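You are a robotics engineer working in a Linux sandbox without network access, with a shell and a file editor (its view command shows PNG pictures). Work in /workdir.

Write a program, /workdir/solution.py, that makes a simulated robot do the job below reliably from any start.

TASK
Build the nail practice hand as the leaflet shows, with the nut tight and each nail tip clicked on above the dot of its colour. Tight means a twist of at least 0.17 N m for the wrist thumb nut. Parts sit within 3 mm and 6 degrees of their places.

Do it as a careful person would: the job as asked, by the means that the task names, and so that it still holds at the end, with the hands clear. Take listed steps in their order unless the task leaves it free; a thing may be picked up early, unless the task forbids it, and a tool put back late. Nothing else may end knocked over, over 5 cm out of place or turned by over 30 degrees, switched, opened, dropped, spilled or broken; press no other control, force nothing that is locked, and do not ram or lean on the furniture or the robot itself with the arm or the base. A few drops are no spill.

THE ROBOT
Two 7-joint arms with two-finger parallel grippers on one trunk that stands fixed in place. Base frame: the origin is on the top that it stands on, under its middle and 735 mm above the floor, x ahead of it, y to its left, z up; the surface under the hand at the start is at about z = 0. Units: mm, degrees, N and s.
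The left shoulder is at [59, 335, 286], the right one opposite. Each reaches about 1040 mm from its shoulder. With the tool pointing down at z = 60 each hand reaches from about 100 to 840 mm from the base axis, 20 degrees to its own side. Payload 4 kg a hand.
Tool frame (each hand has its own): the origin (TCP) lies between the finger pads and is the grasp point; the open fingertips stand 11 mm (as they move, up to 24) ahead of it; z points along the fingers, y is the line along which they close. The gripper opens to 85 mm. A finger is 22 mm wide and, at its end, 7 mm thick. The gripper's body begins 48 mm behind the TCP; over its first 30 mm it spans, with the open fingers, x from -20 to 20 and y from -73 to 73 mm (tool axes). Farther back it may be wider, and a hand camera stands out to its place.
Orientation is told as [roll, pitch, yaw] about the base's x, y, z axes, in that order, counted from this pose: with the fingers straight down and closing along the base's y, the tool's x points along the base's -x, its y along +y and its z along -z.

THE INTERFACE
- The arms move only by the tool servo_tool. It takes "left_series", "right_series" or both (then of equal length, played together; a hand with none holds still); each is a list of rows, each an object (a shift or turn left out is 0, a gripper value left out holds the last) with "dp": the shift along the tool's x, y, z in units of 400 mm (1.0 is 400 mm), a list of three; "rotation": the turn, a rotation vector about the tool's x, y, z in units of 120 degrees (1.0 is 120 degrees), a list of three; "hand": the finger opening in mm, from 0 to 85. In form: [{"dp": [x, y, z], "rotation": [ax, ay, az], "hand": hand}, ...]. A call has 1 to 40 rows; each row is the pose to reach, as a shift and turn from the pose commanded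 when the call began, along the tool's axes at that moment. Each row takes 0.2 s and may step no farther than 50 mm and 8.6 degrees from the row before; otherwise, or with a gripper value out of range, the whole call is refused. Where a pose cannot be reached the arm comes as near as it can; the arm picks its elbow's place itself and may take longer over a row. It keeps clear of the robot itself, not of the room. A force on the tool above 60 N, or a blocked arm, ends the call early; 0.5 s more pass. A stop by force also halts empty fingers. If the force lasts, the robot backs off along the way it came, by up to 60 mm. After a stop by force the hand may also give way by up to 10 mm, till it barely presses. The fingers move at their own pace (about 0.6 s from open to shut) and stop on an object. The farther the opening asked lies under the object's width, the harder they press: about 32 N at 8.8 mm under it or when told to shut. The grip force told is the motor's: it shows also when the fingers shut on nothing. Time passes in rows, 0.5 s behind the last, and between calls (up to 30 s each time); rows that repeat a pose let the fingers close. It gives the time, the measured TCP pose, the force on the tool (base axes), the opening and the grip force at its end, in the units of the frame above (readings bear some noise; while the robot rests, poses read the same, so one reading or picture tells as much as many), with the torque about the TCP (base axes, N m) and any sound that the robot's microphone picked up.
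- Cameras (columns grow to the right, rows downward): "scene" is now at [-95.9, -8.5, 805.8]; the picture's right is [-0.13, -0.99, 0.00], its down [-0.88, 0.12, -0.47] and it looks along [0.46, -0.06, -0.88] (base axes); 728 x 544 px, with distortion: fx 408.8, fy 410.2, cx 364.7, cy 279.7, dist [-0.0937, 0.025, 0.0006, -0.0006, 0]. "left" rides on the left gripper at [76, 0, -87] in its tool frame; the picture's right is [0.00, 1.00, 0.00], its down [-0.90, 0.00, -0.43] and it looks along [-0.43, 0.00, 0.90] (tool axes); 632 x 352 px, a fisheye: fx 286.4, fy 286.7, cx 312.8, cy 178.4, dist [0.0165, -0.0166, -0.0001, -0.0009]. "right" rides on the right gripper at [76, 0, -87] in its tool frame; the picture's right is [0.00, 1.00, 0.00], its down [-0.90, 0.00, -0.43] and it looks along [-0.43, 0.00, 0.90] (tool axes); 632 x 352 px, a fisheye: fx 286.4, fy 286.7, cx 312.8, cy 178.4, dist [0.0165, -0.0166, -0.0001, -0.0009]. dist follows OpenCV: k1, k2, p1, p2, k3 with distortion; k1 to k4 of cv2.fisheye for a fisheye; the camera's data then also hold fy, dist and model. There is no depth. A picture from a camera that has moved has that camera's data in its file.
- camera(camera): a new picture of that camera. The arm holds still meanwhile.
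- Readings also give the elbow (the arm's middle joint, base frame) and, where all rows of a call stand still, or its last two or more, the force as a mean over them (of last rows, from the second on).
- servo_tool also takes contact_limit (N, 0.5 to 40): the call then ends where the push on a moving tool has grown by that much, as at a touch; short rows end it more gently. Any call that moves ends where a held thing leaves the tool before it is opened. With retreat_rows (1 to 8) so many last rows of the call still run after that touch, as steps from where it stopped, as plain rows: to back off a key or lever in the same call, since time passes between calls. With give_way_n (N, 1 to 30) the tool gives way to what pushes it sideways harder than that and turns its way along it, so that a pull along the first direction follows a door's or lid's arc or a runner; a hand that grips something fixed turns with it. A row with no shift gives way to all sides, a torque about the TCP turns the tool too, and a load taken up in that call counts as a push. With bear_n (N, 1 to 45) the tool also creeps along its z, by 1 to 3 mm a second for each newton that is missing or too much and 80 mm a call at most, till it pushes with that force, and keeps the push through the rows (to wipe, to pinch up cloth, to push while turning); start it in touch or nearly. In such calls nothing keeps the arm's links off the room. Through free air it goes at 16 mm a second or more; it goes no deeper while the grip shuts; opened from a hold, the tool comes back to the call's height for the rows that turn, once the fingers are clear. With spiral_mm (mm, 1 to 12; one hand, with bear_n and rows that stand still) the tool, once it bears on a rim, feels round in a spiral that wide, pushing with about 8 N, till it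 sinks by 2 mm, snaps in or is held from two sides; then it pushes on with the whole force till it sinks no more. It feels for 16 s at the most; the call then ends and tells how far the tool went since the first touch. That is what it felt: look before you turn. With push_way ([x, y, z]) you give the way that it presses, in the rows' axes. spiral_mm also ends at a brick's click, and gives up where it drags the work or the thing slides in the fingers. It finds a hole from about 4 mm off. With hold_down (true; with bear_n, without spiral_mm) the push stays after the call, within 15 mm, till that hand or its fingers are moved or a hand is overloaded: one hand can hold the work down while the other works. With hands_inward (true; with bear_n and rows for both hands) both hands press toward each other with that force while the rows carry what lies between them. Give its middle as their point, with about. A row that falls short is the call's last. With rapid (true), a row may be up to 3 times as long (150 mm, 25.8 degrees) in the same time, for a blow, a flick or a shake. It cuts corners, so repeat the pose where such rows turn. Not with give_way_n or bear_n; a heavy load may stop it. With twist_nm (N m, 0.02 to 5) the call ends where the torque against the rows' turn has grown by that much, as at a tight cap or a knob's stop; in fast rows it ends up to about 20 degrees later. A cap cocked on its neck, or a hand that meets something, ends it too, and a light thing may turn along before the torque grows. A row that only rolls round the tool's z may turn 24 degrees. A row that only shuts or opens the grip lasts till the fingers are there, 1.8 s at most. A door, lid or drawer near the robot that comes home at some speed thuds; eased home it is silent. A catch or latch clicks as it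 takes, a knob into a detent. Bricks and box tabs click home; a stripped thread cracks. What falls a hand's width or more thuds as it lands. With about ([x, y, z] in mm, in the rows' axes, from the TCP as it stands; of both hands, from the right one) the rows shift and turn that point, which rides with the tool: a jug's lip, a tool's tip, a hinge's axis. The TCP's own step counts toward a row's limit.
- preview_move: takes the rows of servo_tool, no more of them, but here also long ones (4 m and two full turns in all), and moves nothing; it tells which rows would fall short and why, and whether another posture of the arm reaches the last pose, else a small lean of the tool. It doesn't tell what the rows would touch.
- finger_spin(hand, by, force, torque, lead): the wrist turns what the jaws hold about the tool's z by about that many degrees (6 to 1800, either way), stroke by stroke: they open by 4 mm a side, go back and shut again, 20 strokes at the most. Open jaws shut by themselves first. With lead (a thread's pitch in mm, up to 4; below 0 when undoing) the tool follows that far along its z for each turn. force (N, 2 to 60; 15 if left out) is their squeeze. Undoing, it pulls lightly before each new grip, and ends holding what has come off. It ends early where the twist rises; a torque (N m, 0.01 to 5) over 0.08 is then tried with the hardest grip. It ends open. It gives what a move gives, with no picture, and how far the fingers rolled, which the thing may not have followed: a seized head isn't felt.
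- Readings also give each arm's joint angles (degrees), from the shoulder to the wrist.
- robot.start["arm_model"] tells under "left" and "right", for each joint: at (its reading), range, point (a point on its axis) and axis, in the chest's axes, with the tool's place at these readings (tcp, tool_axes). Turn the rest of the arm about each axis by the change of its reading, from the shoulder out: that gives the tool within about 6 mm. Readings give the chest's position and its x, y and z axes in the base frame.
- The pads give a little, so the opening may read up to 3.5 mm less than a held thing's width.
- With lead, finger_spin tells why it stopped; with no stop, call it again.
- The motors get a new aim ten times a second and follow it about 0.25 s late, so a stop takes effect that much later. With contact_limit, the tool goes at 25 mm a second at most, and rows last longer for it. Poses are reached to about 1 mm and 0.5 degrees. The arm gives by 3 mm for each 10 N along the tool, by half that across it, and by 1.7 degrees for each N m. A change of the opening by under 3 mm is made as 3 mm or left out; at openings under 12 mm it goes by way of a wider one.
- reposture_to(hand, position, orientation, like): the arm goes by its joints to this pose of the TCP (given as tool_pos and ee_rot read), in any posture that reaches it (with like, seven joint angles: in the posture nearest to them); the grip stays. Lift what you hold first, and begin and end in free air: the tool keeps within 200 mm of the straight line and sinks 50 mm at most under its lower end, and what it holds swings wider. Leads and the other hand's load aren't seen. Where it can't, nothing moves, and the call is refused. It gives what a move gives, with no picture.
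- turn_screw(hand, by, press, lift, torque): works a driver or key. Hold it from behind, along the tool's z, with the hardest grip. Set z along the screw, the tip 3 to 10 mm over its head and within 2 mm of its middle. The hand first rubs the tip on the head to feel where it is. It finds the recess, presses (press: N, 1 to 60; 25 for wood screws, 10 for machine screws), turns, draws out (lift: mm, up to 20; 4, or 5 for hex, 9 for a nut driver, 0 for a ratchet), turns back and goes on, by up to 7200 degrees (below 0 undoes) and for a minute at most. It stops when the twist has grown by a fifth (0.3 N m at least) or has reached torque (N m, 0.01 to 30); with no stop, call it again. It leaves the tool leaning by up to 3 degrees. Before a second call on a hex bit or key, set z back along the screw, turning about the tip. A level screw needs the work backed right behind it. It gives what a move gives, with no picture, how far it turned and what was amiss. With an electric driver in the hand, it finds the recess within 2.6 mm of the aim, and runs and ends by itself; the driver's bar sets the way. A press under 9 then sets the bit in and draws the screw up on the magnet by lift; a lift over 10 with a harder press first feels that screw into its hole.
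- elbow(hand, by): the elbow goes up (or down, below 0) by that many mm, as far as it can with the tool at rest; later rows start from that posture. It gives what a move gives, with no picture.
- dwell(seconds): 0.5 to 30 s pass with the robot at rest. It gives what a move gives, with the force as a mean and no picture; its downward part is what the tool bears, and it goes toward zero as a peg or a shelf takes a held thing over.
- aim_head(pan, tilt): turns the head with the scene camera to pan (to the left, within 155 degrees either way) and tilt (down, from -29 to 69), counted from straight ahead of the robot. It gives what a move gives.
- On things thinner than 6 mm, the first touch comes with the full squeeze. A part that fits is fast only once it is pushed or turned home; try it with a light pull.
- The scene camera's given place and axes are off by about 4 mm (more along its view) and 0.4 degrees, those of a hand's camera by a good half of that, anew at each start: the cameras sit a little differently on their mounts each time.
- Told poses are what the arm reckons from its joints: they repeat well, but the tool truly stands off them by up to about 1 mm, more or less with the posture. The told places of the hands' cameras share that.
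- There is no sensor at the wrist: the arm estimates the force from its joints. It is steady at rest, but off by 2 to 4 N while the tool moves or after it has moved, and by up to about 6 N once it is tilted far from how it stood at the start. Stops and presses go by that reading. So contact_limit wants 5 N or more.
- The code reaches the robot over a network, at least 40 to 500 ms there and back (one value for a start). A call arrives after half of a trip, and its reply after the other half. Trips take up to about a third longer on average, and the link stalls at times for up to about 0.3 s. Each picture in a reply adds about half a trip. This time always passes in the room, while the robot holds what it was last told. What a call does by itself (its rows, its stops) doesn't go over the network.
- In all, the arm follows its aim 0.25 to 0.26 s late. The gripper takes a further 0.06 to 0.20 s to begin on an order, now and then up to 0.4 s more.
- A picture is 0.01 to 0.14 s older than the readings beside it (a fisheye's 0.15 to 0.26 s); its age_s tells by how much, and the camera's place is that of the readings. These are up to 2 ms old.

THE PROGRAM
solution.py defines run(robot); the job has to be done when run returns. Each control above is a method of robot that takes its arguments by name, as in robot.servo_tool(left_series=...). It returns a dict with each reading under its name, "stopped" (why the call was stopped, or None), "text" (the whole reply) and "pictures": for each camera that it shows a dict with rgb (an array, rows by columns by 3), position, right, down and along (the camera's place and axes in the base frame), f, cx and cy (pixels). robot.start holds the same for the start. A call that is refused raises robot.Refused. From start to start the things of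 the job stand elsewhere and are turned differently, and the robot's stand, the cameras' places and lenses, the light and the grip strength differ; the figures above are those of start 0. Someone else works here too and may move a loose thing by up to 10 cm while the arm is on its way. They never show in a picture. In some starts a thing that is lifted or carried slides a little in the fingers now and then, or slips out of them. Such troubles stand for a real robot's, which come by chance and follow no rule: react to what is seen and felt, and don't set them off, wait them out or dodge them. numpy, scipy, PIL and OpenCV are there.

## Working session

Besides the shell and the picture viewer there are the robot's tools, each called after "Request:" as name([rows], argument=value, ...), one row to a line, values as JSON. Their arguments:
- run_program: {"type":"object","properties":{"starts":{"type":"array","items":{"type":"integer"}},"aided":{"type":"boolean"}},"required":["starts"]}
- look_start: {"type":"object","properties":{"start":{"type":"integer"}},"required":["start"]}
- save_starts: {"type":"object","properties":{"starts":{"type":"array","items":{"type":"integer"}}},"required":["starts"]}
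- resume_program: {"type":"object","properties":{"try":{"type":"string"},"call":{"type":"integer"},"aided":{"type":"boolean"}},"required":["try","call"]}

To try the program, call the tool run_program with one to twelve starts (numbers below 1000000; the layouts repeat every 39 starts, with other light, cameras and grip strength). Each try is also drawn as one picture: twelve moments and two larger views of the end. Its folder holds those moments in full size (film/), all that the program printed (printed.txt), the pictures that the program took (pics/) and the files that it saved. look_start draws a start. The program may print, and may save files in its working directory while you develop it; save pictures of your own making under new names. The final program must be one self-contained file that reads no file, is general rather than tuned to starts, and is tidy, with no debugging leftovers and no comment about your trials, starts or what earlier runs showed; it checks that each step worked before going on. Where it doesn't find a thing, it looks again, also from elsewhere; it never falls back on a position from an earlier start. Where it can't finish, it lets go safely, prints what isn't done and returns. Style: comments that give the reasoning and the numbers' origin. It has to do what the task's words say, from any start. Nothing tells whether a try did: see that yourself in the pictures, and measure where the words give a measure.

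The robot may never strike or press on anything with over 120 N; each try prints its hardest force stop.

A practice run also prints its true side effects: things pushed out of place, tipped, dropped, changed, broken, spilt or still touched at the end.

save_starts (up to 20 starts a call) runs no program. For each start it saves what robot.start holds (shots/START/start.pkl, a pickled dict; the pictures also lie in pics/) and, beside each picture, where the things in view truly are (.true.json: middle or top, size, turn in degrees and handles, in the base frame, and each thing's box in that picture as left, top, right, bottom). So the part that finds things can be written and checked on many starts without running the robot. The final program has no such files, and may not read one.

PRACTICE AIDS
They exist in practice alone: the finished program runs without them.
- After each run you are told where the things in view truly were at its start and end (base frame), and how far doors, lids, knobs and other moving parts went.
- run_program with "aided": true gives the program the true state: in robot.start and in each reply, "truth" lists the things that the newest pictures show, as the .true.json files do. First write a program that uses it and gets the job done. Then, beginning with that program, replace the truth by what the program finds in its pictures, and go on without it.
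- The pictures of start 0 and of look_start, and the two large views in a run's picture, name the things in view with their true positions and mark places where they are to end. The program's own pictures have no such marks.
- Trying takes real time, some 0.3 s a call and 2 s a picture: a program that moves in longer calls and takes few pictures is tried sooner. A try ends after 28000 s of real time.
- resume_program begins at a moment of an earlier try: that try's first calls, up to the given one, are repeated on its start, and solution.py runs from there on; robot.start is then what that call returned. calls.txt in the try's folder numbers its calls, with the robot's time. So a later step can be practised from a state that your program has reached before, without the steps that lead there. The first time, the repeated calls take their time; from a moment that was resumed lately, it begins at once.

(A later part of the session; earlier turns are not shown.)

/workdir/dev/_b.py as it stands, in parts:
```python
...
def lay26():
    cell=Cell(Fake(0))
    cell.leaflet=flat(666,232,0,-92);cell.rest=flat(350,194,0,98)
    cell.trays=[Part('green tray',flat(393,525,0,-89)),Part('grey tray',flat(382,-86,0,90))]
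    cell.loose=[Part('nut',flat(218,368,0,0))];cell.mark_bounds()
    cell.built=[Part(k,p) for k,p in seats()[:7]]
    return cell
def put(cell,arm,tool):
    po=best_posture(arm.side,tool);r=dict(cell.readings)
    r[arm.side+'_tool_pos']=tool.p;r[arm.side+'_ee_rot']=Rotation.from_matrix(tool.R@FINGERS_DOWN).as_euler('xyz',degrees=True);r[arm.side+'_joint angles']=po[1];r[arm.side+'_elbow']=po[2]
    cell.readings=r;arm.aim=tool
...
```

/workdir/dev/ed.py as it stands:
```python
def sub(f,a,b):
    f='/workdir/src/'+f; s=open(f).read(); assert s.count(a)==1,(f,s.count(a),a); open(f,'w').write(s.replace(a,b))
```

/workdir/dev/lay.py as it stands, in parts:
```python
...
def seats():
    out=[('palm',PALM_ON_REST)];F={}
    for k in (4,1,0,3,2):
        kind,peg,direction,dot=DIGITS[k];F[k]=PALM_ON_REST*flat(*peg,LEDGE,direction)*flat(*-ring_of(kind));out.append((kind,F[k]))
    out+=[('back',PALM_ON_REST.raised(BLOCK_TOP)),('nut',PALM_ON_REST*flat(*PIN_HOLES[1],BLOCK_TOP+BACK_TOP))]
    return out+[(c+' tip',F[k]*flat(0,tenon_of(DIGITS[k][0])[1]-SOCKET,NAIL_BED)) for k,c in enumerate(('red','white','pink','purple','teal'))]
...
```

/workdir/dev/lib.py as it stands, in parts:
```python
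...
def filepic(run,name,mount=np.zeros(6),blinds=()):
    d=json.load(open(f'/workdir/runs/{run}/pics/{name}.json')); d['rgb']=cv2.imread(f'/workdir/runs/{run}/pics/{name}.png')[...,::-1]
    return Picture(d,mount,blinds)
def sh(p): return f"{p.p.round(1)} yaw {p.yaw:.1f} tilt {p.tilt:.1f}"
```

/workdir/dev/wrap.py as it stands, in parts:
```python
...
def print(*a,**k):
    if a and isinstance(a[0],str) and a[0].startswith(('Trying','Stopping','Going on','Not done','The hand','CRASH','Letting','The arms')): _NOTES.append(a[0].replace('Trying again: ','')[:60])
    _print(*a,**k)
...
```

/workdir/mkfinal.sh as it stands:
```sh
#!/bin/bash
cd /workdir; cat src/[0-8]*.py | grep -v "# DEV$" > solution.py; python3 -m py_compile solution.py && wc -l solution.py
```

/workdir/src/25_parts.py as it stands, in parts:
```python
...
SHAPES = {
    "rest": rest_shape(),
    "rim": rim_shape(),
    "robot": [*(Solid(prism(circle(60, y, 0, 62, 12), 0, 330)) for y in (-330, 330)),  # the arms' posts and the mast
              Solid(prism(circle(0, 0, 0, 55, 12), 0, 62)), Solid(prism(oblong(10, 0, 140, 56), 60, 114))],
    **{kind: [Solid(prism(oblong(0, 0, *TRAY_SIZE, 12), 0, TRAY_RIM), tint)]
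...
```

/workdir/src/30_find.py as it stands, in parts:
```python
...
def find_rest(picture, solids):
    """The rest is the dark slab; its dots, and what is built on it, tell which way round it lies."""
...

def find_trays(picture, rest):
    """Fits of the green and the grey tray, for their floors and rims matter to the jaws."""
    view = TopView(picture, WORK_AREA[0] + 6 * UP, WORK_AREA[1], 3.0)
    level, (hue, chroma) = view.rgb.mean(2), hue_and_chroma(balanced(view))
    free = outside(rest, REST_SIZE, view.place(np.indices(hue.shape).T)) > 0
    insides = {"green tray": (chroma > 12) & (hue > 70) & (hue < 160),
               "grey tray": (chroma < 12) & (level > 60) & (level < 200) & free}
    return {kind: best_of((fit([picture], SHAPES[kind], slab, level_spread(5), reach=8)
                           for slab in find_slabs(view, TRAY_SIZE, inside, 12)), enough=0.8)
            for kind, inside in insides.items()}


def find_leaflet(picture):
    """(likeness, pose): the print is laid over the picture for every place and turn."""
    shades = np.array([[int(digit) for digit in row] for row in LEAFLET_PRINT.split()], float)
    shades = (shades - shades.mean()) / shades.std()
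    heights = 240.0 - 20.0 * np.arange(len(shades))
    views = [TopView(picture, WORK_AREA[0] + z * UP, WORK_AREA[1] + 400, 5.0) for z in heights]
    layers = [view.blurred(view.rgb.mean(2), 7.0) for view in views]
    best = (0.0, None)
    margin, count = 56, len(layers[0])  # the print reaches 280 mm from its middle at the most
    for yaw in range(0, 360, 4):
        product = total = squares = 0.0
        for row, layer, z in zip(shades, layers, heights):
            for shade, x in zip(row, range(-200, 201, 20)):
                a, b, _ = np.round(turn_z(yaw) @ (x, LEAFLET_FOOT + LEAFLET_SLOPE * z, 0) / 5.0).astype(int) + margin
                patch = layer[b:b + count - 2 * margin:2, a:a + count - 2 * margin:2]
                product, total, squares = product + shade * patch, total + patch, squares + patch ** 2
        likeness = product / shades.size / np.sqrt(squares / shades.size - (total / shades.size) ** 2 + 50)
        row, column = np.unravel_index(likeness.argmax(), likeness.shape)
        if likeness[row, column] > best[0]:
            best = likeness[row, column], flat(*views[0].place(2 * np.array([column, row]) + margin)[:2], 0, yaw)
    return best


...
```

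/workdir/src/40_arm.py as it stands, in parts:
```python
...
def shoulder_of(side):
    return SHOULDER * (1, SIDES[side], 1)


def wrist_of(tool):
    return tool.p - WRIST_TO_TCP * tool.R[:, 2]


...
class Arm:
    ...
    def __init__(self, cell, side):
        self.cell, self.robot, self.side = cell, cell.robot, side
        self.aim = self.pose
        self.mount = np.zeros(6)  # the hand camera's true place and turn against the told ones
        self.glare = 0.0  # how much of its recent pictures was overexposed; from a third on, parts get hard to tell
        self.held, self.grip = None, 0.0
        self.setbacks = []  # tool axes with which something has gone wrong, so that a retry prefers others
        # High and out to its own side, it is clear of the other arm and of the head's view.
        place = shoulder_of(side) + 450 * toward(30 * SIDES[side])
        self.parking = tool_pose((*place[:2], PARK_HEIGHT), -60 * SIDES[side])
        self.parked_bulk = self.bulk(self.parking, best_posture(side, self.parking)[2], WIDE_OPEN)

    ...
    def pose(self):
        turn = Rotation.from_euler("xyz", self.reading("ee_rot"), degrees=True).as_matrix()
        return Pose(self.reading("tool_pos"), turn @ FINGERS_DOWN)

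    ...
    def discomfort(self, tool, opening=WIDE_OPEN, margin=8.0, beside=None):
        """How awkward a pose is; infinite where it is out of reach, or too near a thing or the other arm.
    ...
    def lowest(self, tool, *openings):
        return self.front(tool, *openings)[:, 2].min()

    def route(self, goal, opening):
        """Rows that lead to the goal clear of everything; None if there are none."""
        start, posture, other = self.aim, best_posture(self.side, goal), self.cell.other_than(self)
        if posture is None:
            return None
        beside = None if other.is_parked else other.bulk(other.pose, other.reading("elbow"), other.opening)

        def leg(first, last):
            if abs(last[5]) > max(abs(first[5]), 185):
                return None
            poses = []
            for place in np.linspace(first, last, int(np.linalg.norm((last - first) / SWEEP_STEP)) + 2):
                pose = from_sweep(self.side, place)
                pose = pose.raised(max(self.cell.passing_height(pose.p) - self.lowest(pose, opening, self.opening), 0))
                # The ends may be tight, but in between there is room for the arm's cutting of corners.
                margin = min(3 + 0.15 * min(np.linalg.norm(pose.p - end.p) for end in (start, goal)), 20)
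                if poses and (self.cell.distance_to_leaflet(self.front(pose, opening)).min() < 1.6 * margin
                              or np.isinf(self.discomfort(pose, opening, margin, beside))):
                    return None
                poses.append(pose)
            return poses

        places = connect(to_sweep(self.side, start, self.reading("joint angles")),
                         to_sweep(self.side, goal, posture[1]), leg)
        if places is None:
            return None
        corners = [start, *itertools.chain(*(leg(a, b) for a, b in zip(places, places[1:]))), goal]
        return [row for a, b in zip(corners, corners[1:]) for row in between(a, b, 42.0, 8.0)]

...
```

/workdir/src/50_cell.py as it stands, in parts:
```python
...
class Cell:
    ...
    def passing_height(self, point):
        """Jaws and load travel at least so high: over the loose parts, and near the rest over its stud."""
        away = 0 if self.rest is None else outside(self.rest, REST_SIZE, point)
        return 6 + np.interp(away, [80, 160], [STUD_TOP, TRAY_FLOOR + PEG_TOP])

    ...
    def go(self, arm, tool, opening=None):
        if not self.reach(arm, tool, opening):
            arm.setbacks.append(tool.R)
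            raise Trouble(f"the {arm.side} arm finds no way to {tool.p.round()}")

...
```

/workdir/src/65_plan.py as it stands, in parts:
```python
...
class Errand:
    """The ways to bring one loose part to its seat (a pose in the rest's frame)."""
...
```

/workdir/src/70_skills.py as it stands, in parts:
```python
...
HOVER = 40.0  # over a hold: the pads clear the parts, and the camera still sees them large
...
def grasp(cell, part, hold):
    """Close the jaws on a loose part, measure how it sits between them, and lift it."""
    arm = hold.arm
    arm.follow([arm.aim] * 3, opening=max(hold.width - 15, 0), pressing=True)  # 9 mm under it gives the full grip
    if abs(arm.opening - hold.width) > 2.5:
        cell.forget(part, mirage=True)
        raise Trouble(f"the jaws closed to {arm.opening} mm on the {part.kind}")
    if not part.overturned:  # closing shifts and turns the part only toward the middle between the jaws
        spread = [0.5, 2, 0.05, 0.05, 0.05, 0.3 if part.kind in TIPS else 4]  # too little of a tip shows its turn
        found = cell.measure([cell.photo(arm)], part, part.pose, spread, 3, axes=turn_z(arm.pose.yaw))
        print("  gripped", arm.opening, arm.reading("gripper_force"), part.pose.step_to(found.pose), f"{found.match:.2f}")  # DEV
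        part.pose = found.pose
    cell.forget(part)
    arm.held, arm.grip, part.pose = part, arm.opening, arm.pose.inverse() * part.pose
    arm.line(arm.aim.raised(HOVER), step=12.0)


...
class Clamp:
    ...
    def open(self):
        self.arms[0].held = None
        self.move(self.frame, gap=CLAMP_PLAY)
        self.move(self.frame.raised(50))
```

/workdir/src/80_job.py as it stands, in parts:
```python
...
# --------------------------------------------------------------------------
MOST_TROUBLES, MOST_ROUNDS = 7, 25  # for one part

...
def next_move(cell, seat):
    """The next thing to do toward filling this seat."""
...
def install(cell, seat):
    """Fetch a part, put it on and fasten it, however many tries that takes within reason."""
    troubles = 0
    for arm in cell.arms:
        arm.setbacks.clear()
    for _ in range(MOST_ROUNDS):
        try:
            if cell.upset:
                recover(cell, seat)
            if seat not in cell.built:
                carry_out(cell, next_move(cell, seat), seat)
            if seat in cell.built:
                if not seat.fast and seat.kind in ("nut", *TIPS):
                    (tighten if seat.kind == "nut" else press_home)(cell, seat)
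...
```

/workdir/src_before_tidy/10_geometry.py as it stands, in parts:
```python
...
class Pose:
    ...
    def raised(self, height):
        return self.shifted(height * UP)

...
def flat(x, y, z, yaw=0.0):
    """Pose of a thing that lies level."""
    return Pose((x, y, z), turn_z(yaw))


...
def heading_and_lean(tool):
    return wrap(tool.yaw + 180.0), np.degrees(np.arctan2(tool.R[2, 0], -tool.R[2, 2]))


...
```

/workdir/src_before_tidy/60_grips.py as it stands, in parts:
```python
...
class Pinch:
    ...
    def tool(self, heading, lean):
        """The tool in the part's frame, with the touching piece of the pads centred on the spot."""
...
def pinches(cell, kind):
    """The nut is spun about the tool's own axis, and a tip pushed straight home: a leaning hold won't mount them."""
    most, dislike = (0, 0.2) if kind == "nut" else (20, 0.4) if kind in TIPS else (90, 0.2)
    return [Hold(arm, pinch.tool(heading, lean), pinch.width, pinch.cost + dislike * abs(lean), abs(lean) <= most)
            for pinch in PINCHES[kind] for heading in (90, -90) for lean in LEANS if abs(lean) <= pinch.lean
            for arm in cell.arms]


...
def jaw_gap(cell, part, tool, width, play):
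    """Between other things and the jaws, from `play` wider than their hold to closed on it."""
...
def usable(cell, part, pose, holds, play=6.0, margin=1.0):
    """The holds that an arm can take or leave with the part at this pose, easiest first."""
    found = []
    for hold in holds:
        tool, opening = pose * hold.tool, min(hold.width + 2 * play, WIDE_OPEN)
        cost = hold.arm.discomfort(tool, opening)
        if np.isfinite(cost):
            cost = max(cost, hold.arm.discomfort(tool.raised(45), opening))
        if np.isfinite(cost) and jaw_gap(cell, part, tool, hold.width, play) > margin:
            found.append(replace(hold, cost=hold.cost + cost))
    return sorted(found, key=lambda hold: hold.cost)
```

View /workdir/tmp/s31.png

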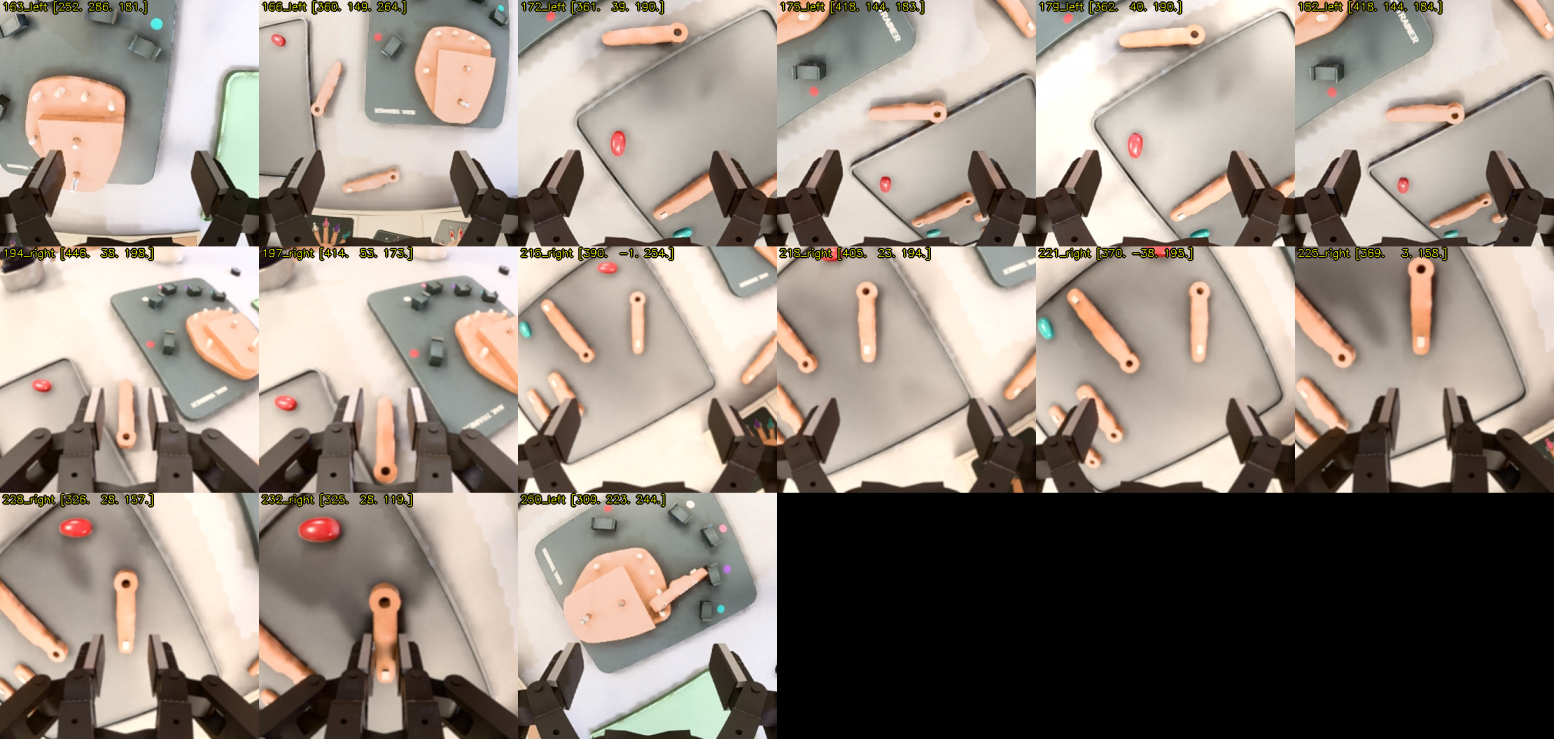

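```bash
cd /workdir/dev; export OMP_NUM_THREADS=1 OPENBLAS_NUM_THREADS=1; cat > _a.py <<'E'
from ed import sub
sub('30_find.py','''    insides = {"green tray": (chroma > 12) & (hue > 70) & (hue < 160),
               "grey tray": (chroma < 12) & (level > 60) & (level < 200) & free}
''','''    # The green's hue is about 110 under lamps and up to 180 by a window. Most of the table is paler than the grey.
    insides = {"green tray": (chroma > 12) & (hue > 70) & (hue < 195),
               "grey tray": (free & (chroma < 15) & (level > 60)) * np.interp(level, [195, 225], [1, 0])}
''')
sub('70_skills.py','''    if abs(arm.opening - hold.width) > 2.5:
''','''    leeway = 10 if part.askew else 2.5  # a fallen part may lie so that it is held across its corners
    if arm.opening < 4 or abs(arm.opening - hold.width) > leeway:
''')
sub('80_job.py','MOST_TROUBLES, MOST_ROUNDS = 7, 25','MOST_TROUBLES, MOST_ROUNDS = 12, 40')
sub('80_job.py','''        arm.setbacks.clear()
''','''        arm.setbacks, arm.dead_ends = [], []
''')
sub('40_arm.py','''a retry prefers others
''','''a retry prefers others
        self.dead_ends = []  # tool poses that no way was found to
''')
sub('40_arm.py','''    def route(self, goal, opening):
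''','''    def can_come_down_to(self, tool, *openings):
        """Whether a route can end at this pose. It arrives at the passing height, where the reach is shorter."""
        if sum(np.linalg.norm((wrist_of(end) - wrist_of(tool))[:2]) < 25 for end in self.dead_ends) >= 2:
            return False
        rise = self.cell.passing_height(tool.p) - self.lowest(tool, *openings)
        return np.isfinite(self.discomfort(tool.raised(max(rise, 0)), max(openings), margin=3.0))

    def route(self, goal, opening):
''')
sub('50_cell.py','''            arm.setbacks.append(tool.R)
''','''            arm.dead_ends.append(tool)
            arm.setbacks.append(tool.R)
''')
sub('60_grips.py','''        if np.isfinite(cost) and jaw_gap(cell, part, tool, hold.width, play) > margin:
''','''        if (np.isfinite(cost) and hold.arm.can_come_down_to(tool, hold.width, opening)
                and jaw_gap(cell, part, tool, hold.width, play) > margin):
''')
E
cp -r ../src ../src_v1; python3 _a.py; cat > _c.py <<'E'
from _b import *
for xy in ((218,368),(219,368),(220,369),(219,367)):
    cell=lay26();cell.loose[0].pose=flat(*xy,0,0)
    for a in cell.arms: put(cell,a,a.parking)
    part=cell.loose[0];e=Errand(cell,part,seats()[7][1])
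    h=pinches(cell,'nut');h=[x for x in h if x.arm.side=='right' and x.mounts][0];t=part.pose*h.tool
    print(xy,'rise',round(cell.passing_height(t.p)-h.arm.lowest(t,24.5)),[round(np.linalg.norm(wrist_of(t.raised(z))-shoulder_of('right')),1) for z in (0,45,65)],h.arm.can_come_down_to(t,24.5,38))
    m=e.next_move(2.0);h=m.holds[0];t=(part.pose*h.tool).raised(HOVER)
    print('  ',m.how,h.arm.side,np.round(heading_and_lean(t)),m.goal and sh(m.goal),h.arm.route(t,38) is not None,flush=True)
E
python3 _c.py; cat t_route.py | head -50
```

```text
(218, 368) rise 60 [np.float64(717.4), np.float64(722.0), np.float64(724.9)] False
   carry right [120.  20.] [319.6 433.7   4. ] yaw -29.0 tilt 0.0 True
(219, 368) rise 60 [np.float64(717.7), np.float64(722.2), np.float64(725.1)] False
   carry right [120.  20.] [319.6 433.7   4. ] yaw -29.0 tilt 0.0 True
(220, 369) rise 59 [np.float64(718.8), np.float64(723.4), np.float64(726.3)] False
   carry right [120.  20.] [319.6 433.7   4. ] yaw -29.0 tilt 0.0 True
(219, 367) rise 60 [np.float64(716.7), np.float64(721.2), np.float64(724.2)] True
   mount right [90.  0.] None True
from lay import *
import sys
# kinematic stand-in for the robot: checks that plans and routes exist
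class Kin:
    class Refused(Exception): pass
    def __init__(s,start): s.r={k:v for k,v in start.items() if k!='pictures'};s.r['text']='';s.r['stopped']=None;s.rows=0;s.calls=0;s.worst=99
    def servo_tool(s,**kw):
        s.calls+=1
        for arm in s.cell.arms:
            rows=kw.get(arm.side+'_series')
            if not rows: continue
            base=arm.aim;prev=base;s.rows+=len(rows);assert len(rows)<=40
            for r in rows:
                p=base*Pose(np.array(r['dp'])*400,Rotation.from_rotvec(np.array(r['rotation'])*120,degrees=True).as_matrix())
                d=prev.step_to(p);assert np.linalg.norm(d[:3])<=50 and np.linalg.norm(d[3:])<=8.6,d;prev=p
            s.put(arm,p,rows[-1].get('hand'))
        return s.r
    def put(s,arm,p,hand=None):
        k=arm.side;s.r[k+'_tool_pos']=p.p;s.r[k+'_ee_rot']=Rotation.from_matrix(p.R@FINGERS_DOWN).as_euler('xyz',degrees=True)
        b=best_posture(k,p)
        if b: s.r[k+'_joint angles']=b[1];s.r[k+'_elbow']=b[2]
        if hand is not None: s.r[k+'_opening']=hand
    def elbow(s,**kw): return s.r
    def reposture_to(s,**kw): raise SystemExit('reposture')
def hs(h,pose):
    t=pose*h.tool;return f"{h.arm.side[0]}({heading_and_lean(t)[0]:.0f},{heading_and_lean(t)[1]:.0f},r{np.degrees(np.arcsin(t.R[2,1])):.0f})"
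_connect=connect;STAT=[]
def connect(a,b,f):
    t=time.time();r=_connect(a,b,f);STAT.append((time.time()-t,len(r) if r else 0));return r
import lib;lib.connect=connect
for n in map(int,sys.argv[1:]):
    cell=layout(n);K=cell.robot=Kin(cell.robot.start);K.cell=cell;cell.readings=K.r;cell.photo=lambda arm:None;STAT.clear()
    t0=time.time();print('==',n,len(cell.loose),flush=True);S=seats_for(['red tip','white tip','pink tip','purple tip','teal tip'])
    for arm in cell.arms: arm.line(arm.pose.raised(PARK_HEIGHT-arm.pose.p[2]))
    for arm in cell.arms: arm.park()
    for tray in cell.trays: cell.look_at(tray.pose.p,270)
    for seat in S:
        kind=seat.kind;c=[p for p in cell.loose if p.kind==kind]
        if not c: cell.built.append(seat);continue
        part=c[0];msg=[];t1=time.time();E=Errand(cell,part,seat.pose)
        try:
          for k in range(8):
            for margin in (2.0,1.0,0.3):
                m=E.next_move(margin)
                if m: break
            if not m:
                for o in sorted((o for o in cell.loose if o is not part and np.linalg.norm(o.pose.p-part.pose.p)<280),key=lambda o:np.linalg.norm(o.pose.p-part.pose.p)):
                    m=Errand(cell,o,next(s for s in S if s.kind==o.kind).pose).stopover(1.0,part.pose.p)
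                    if m: break
            if not m: msg.append('STUCK');break
```

```bash
cd /workdir/dev; export OMP_NUM_THREADS=1 OPENBLAS_NUM_THREADS=1; cat > _c.py <<'E'
from lib import *
new=find_trays
src=open('/workdir/src_v1/30_find.py').read();i=src.index('def find_trays');exec(src[i:src.index('def find_leaflet')].replace('def find_trays','def old'))
seen={}
for f in sorted(glob.glob('/workdir/runs/0*_start*/pics/000_scene.json')):
    run=f.split('/')[3]; seen[int(run.split('start')[1])]=run
for s in [30,26,27,31,32,34,40,44,55,87,83,45,88,84,43,52,53,54,57,91]:
    run=seen[s];fs=sorted(glob.glob(f'/workdir/runs/{run}/pics/*_scene.json'))
    p=filepic(run,os.path.basename(fs[min(1,len(fs)-1)])[:-5]);r=find_rest(p,SHAPES['rest'])
    a,b=old(p,r.pose),new(p,r.pose)
    print(s,*[f"| {k[:5]} {a[k].match:.2f}->{b[k].match:.2f} moved {np.linalg.norm(a[k].pose.p-b[k].pose.p):.0f}" for k in a],flush=True)
E
(timeout 400 python3 _c.py > ../tmp/traycmp.txt 2>&1; timeout 170 python3 t_route.py 25 24 23 22 21 20 19 18 > ../tmp/route_b.txt 2>&1) & timeout 560 python3 t_route.py 0 1 2 3 4 5 6 7 8 9 10 11 12 13 14 15 16 17 > ../tmp/route_a.txt 2>&1; wait; cat ../tmp/traycmp.txt; grep -c "==" ../tmp/route_?.txt; grep -i -E "STUCK|trouble|error|no way" ../tmp/route_?.txt | cut -c1-200; tail -4 ../tmp/route_a.txt | cut -c1-200
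```

```text
30 | green 0.00->0.85 moved 592 | grey  0.95->0.95 moved 0
26 | green 0.95->0.95 moved 0 | grey  0.98->0.98 moved 0
27 | green 0.98->0.98 moved 0 | grey  0.97->0.97 moved 0
31 | green 0.96->0.96 moved 0 | grey  0.94->0.94 moved 0
32 | green 0.97->0.97 moved 0 | grey  0.97->0.97 moved 0
34 | green 0.92->0.92 moved 0 | grey  0.99->0.99 moved 0
40 | green 0.97->0.97 moved 0 | grey  0.96->0.96 moved 0
44 | green 0.94->0.94 moved 0 | grey  0.98->0.98 moved 0
55 | green 0.98->0.98 moved 0 | grey  0.91->0.91 moved 0
87 | green 0.76->0.76 moved 0 | grey  0.90->0.90 moved 0
83 | green 0.93->0.93 moved 0 | grey  0.99->0.99 moved 0
45 | green 0.97->0.97 moved 0 | grey  0.90->0.90 moved 0
88 | green 0.91->0.91 moved 0 | grey  0.96->0.96 moved 0
84 | green 0.92->0.92 moved 0 | grey  0.92->0.92 moved 0
43 | green 0.73->0.73 moved 0 | grey  0.94->0.94 moved 0
52 | green 0.74->0.74 moved 0 | grey  0.91->0.91 moved 0
53 | green 0.77->0.77 moved 0 | grey  0.96->0.96 moved 0
54 | green 0.91->0.91 moved 0 | grey  0.84->0.84 moved 0
57 | green 0.85->0.85 moved 0 | grey  0.92->0.92 moved 0
91 | green 0.98->0.98 moved 0 | grey  0.95->0.95 moved 0
../tmp/route_a.txt:18
../tmp/route_b.txt:8
   | nut | carry  l(-9,40,r0) [-551, -159, 7] | take 0 l(148,0,r0) turn 125 | 9s
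   | pink tip | 1view | slide  r(20,-20,r0) [12, 67, 0] | take 1 r(125,0,r0) turn 154 | 3s
   | purple tip | slide  r(83,0,r0) [3, -20, 0] | take 0 l(173,0,r0) turn 91 | 4s
   routes 75 via 16 fail 0 max s 0.6 rows 1401 total 29s
```

```bash
cd /workdir; grep -h "routes" tmp/route_?.txt | awk '{print $6}' | tr '\n' ' '; echo; ./mkfinal.sh; cd dev; python3 undef.py; awk 'length>120' ../solution.py; diff ../final_v1.py ../solution.py
```

```text
0 0 0 0 0 0 0 0 0 0 0 0 0 0 0 0 0 0 0 0 0 0 0 0 0 
2803 solution.py
undefined set()
unused {'run'} set()
716,717c716,718
<     insides = {"green tray": (chroma > 12) & (hue > 70) & (hue < 160),
<                "grey tray": (chroma < 12) & (level > 60) & (level < 200) & free}
---
>     # The green's hue is about 110 under lamps and up to 180 by a window. Most of the table is paler than the grey.
>     insides = {"green tray": (chroma > 12) & (hue > 70) & (hue < 195),
>                "grey tray": (free & (chroma < 15) & (level > 60)) * np.interp(level, [195, 225], [1, 0])}
1149a1151
>         self.dead_ends = []  # tool poses that no way was found to
1243a1246,1252
>     def can_come_down_to(self, tool, *openings):
>         """Whether a route can end at this pose. It arrives at the passing height, where the reach is shorter."""
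>         if sum(np.linalg.norm((wrist_of(end) - wrist_of(tool))[:2]) < 25 for end in self.dead_ends) >= 2:
>             return False
>         rise = self.cell.passing_height(tool.p) - self.lowest(tool, *openings)
>         return np.isfinite(self.discomfort(tool.raised(max(rise, 0)), max(openings), margin=3.0))
> 
1498a1508
>             arm.dead_ends.append(tool)
1865c1875,1876
<         if np.isfinite(cost) and jaw_gap(cell, part, tool, hold.width, play) > margin:
---
>         if (np.isfinite(cost) and hold.arm.can_come_down_to(tool, hold.width, opening)
>                 and jaw_gap(cell, part, tool, hold.width, play) > margin):
2117c2128,2129
<     if abs(arm.opening - hold.width) > 2.5:
---
>     leeway = 10 if part.askew else 2.5  # a fallen part may lie so that it is held across its corners
>     if arm.opening < 4 or abs(arm.opening - hold.width) > leeway:
2611c2623
< MOST_TROUBLES, MOST_ROUNDS = 7, 25  # for one part
---
> MOST_TROUBLES, MOST_ROUNDS = 12, 40  # for one part
2730c2742
<         arm.setbacks.clear()
---
>         arm.setbacks, arm.dead_ends = [], []
```

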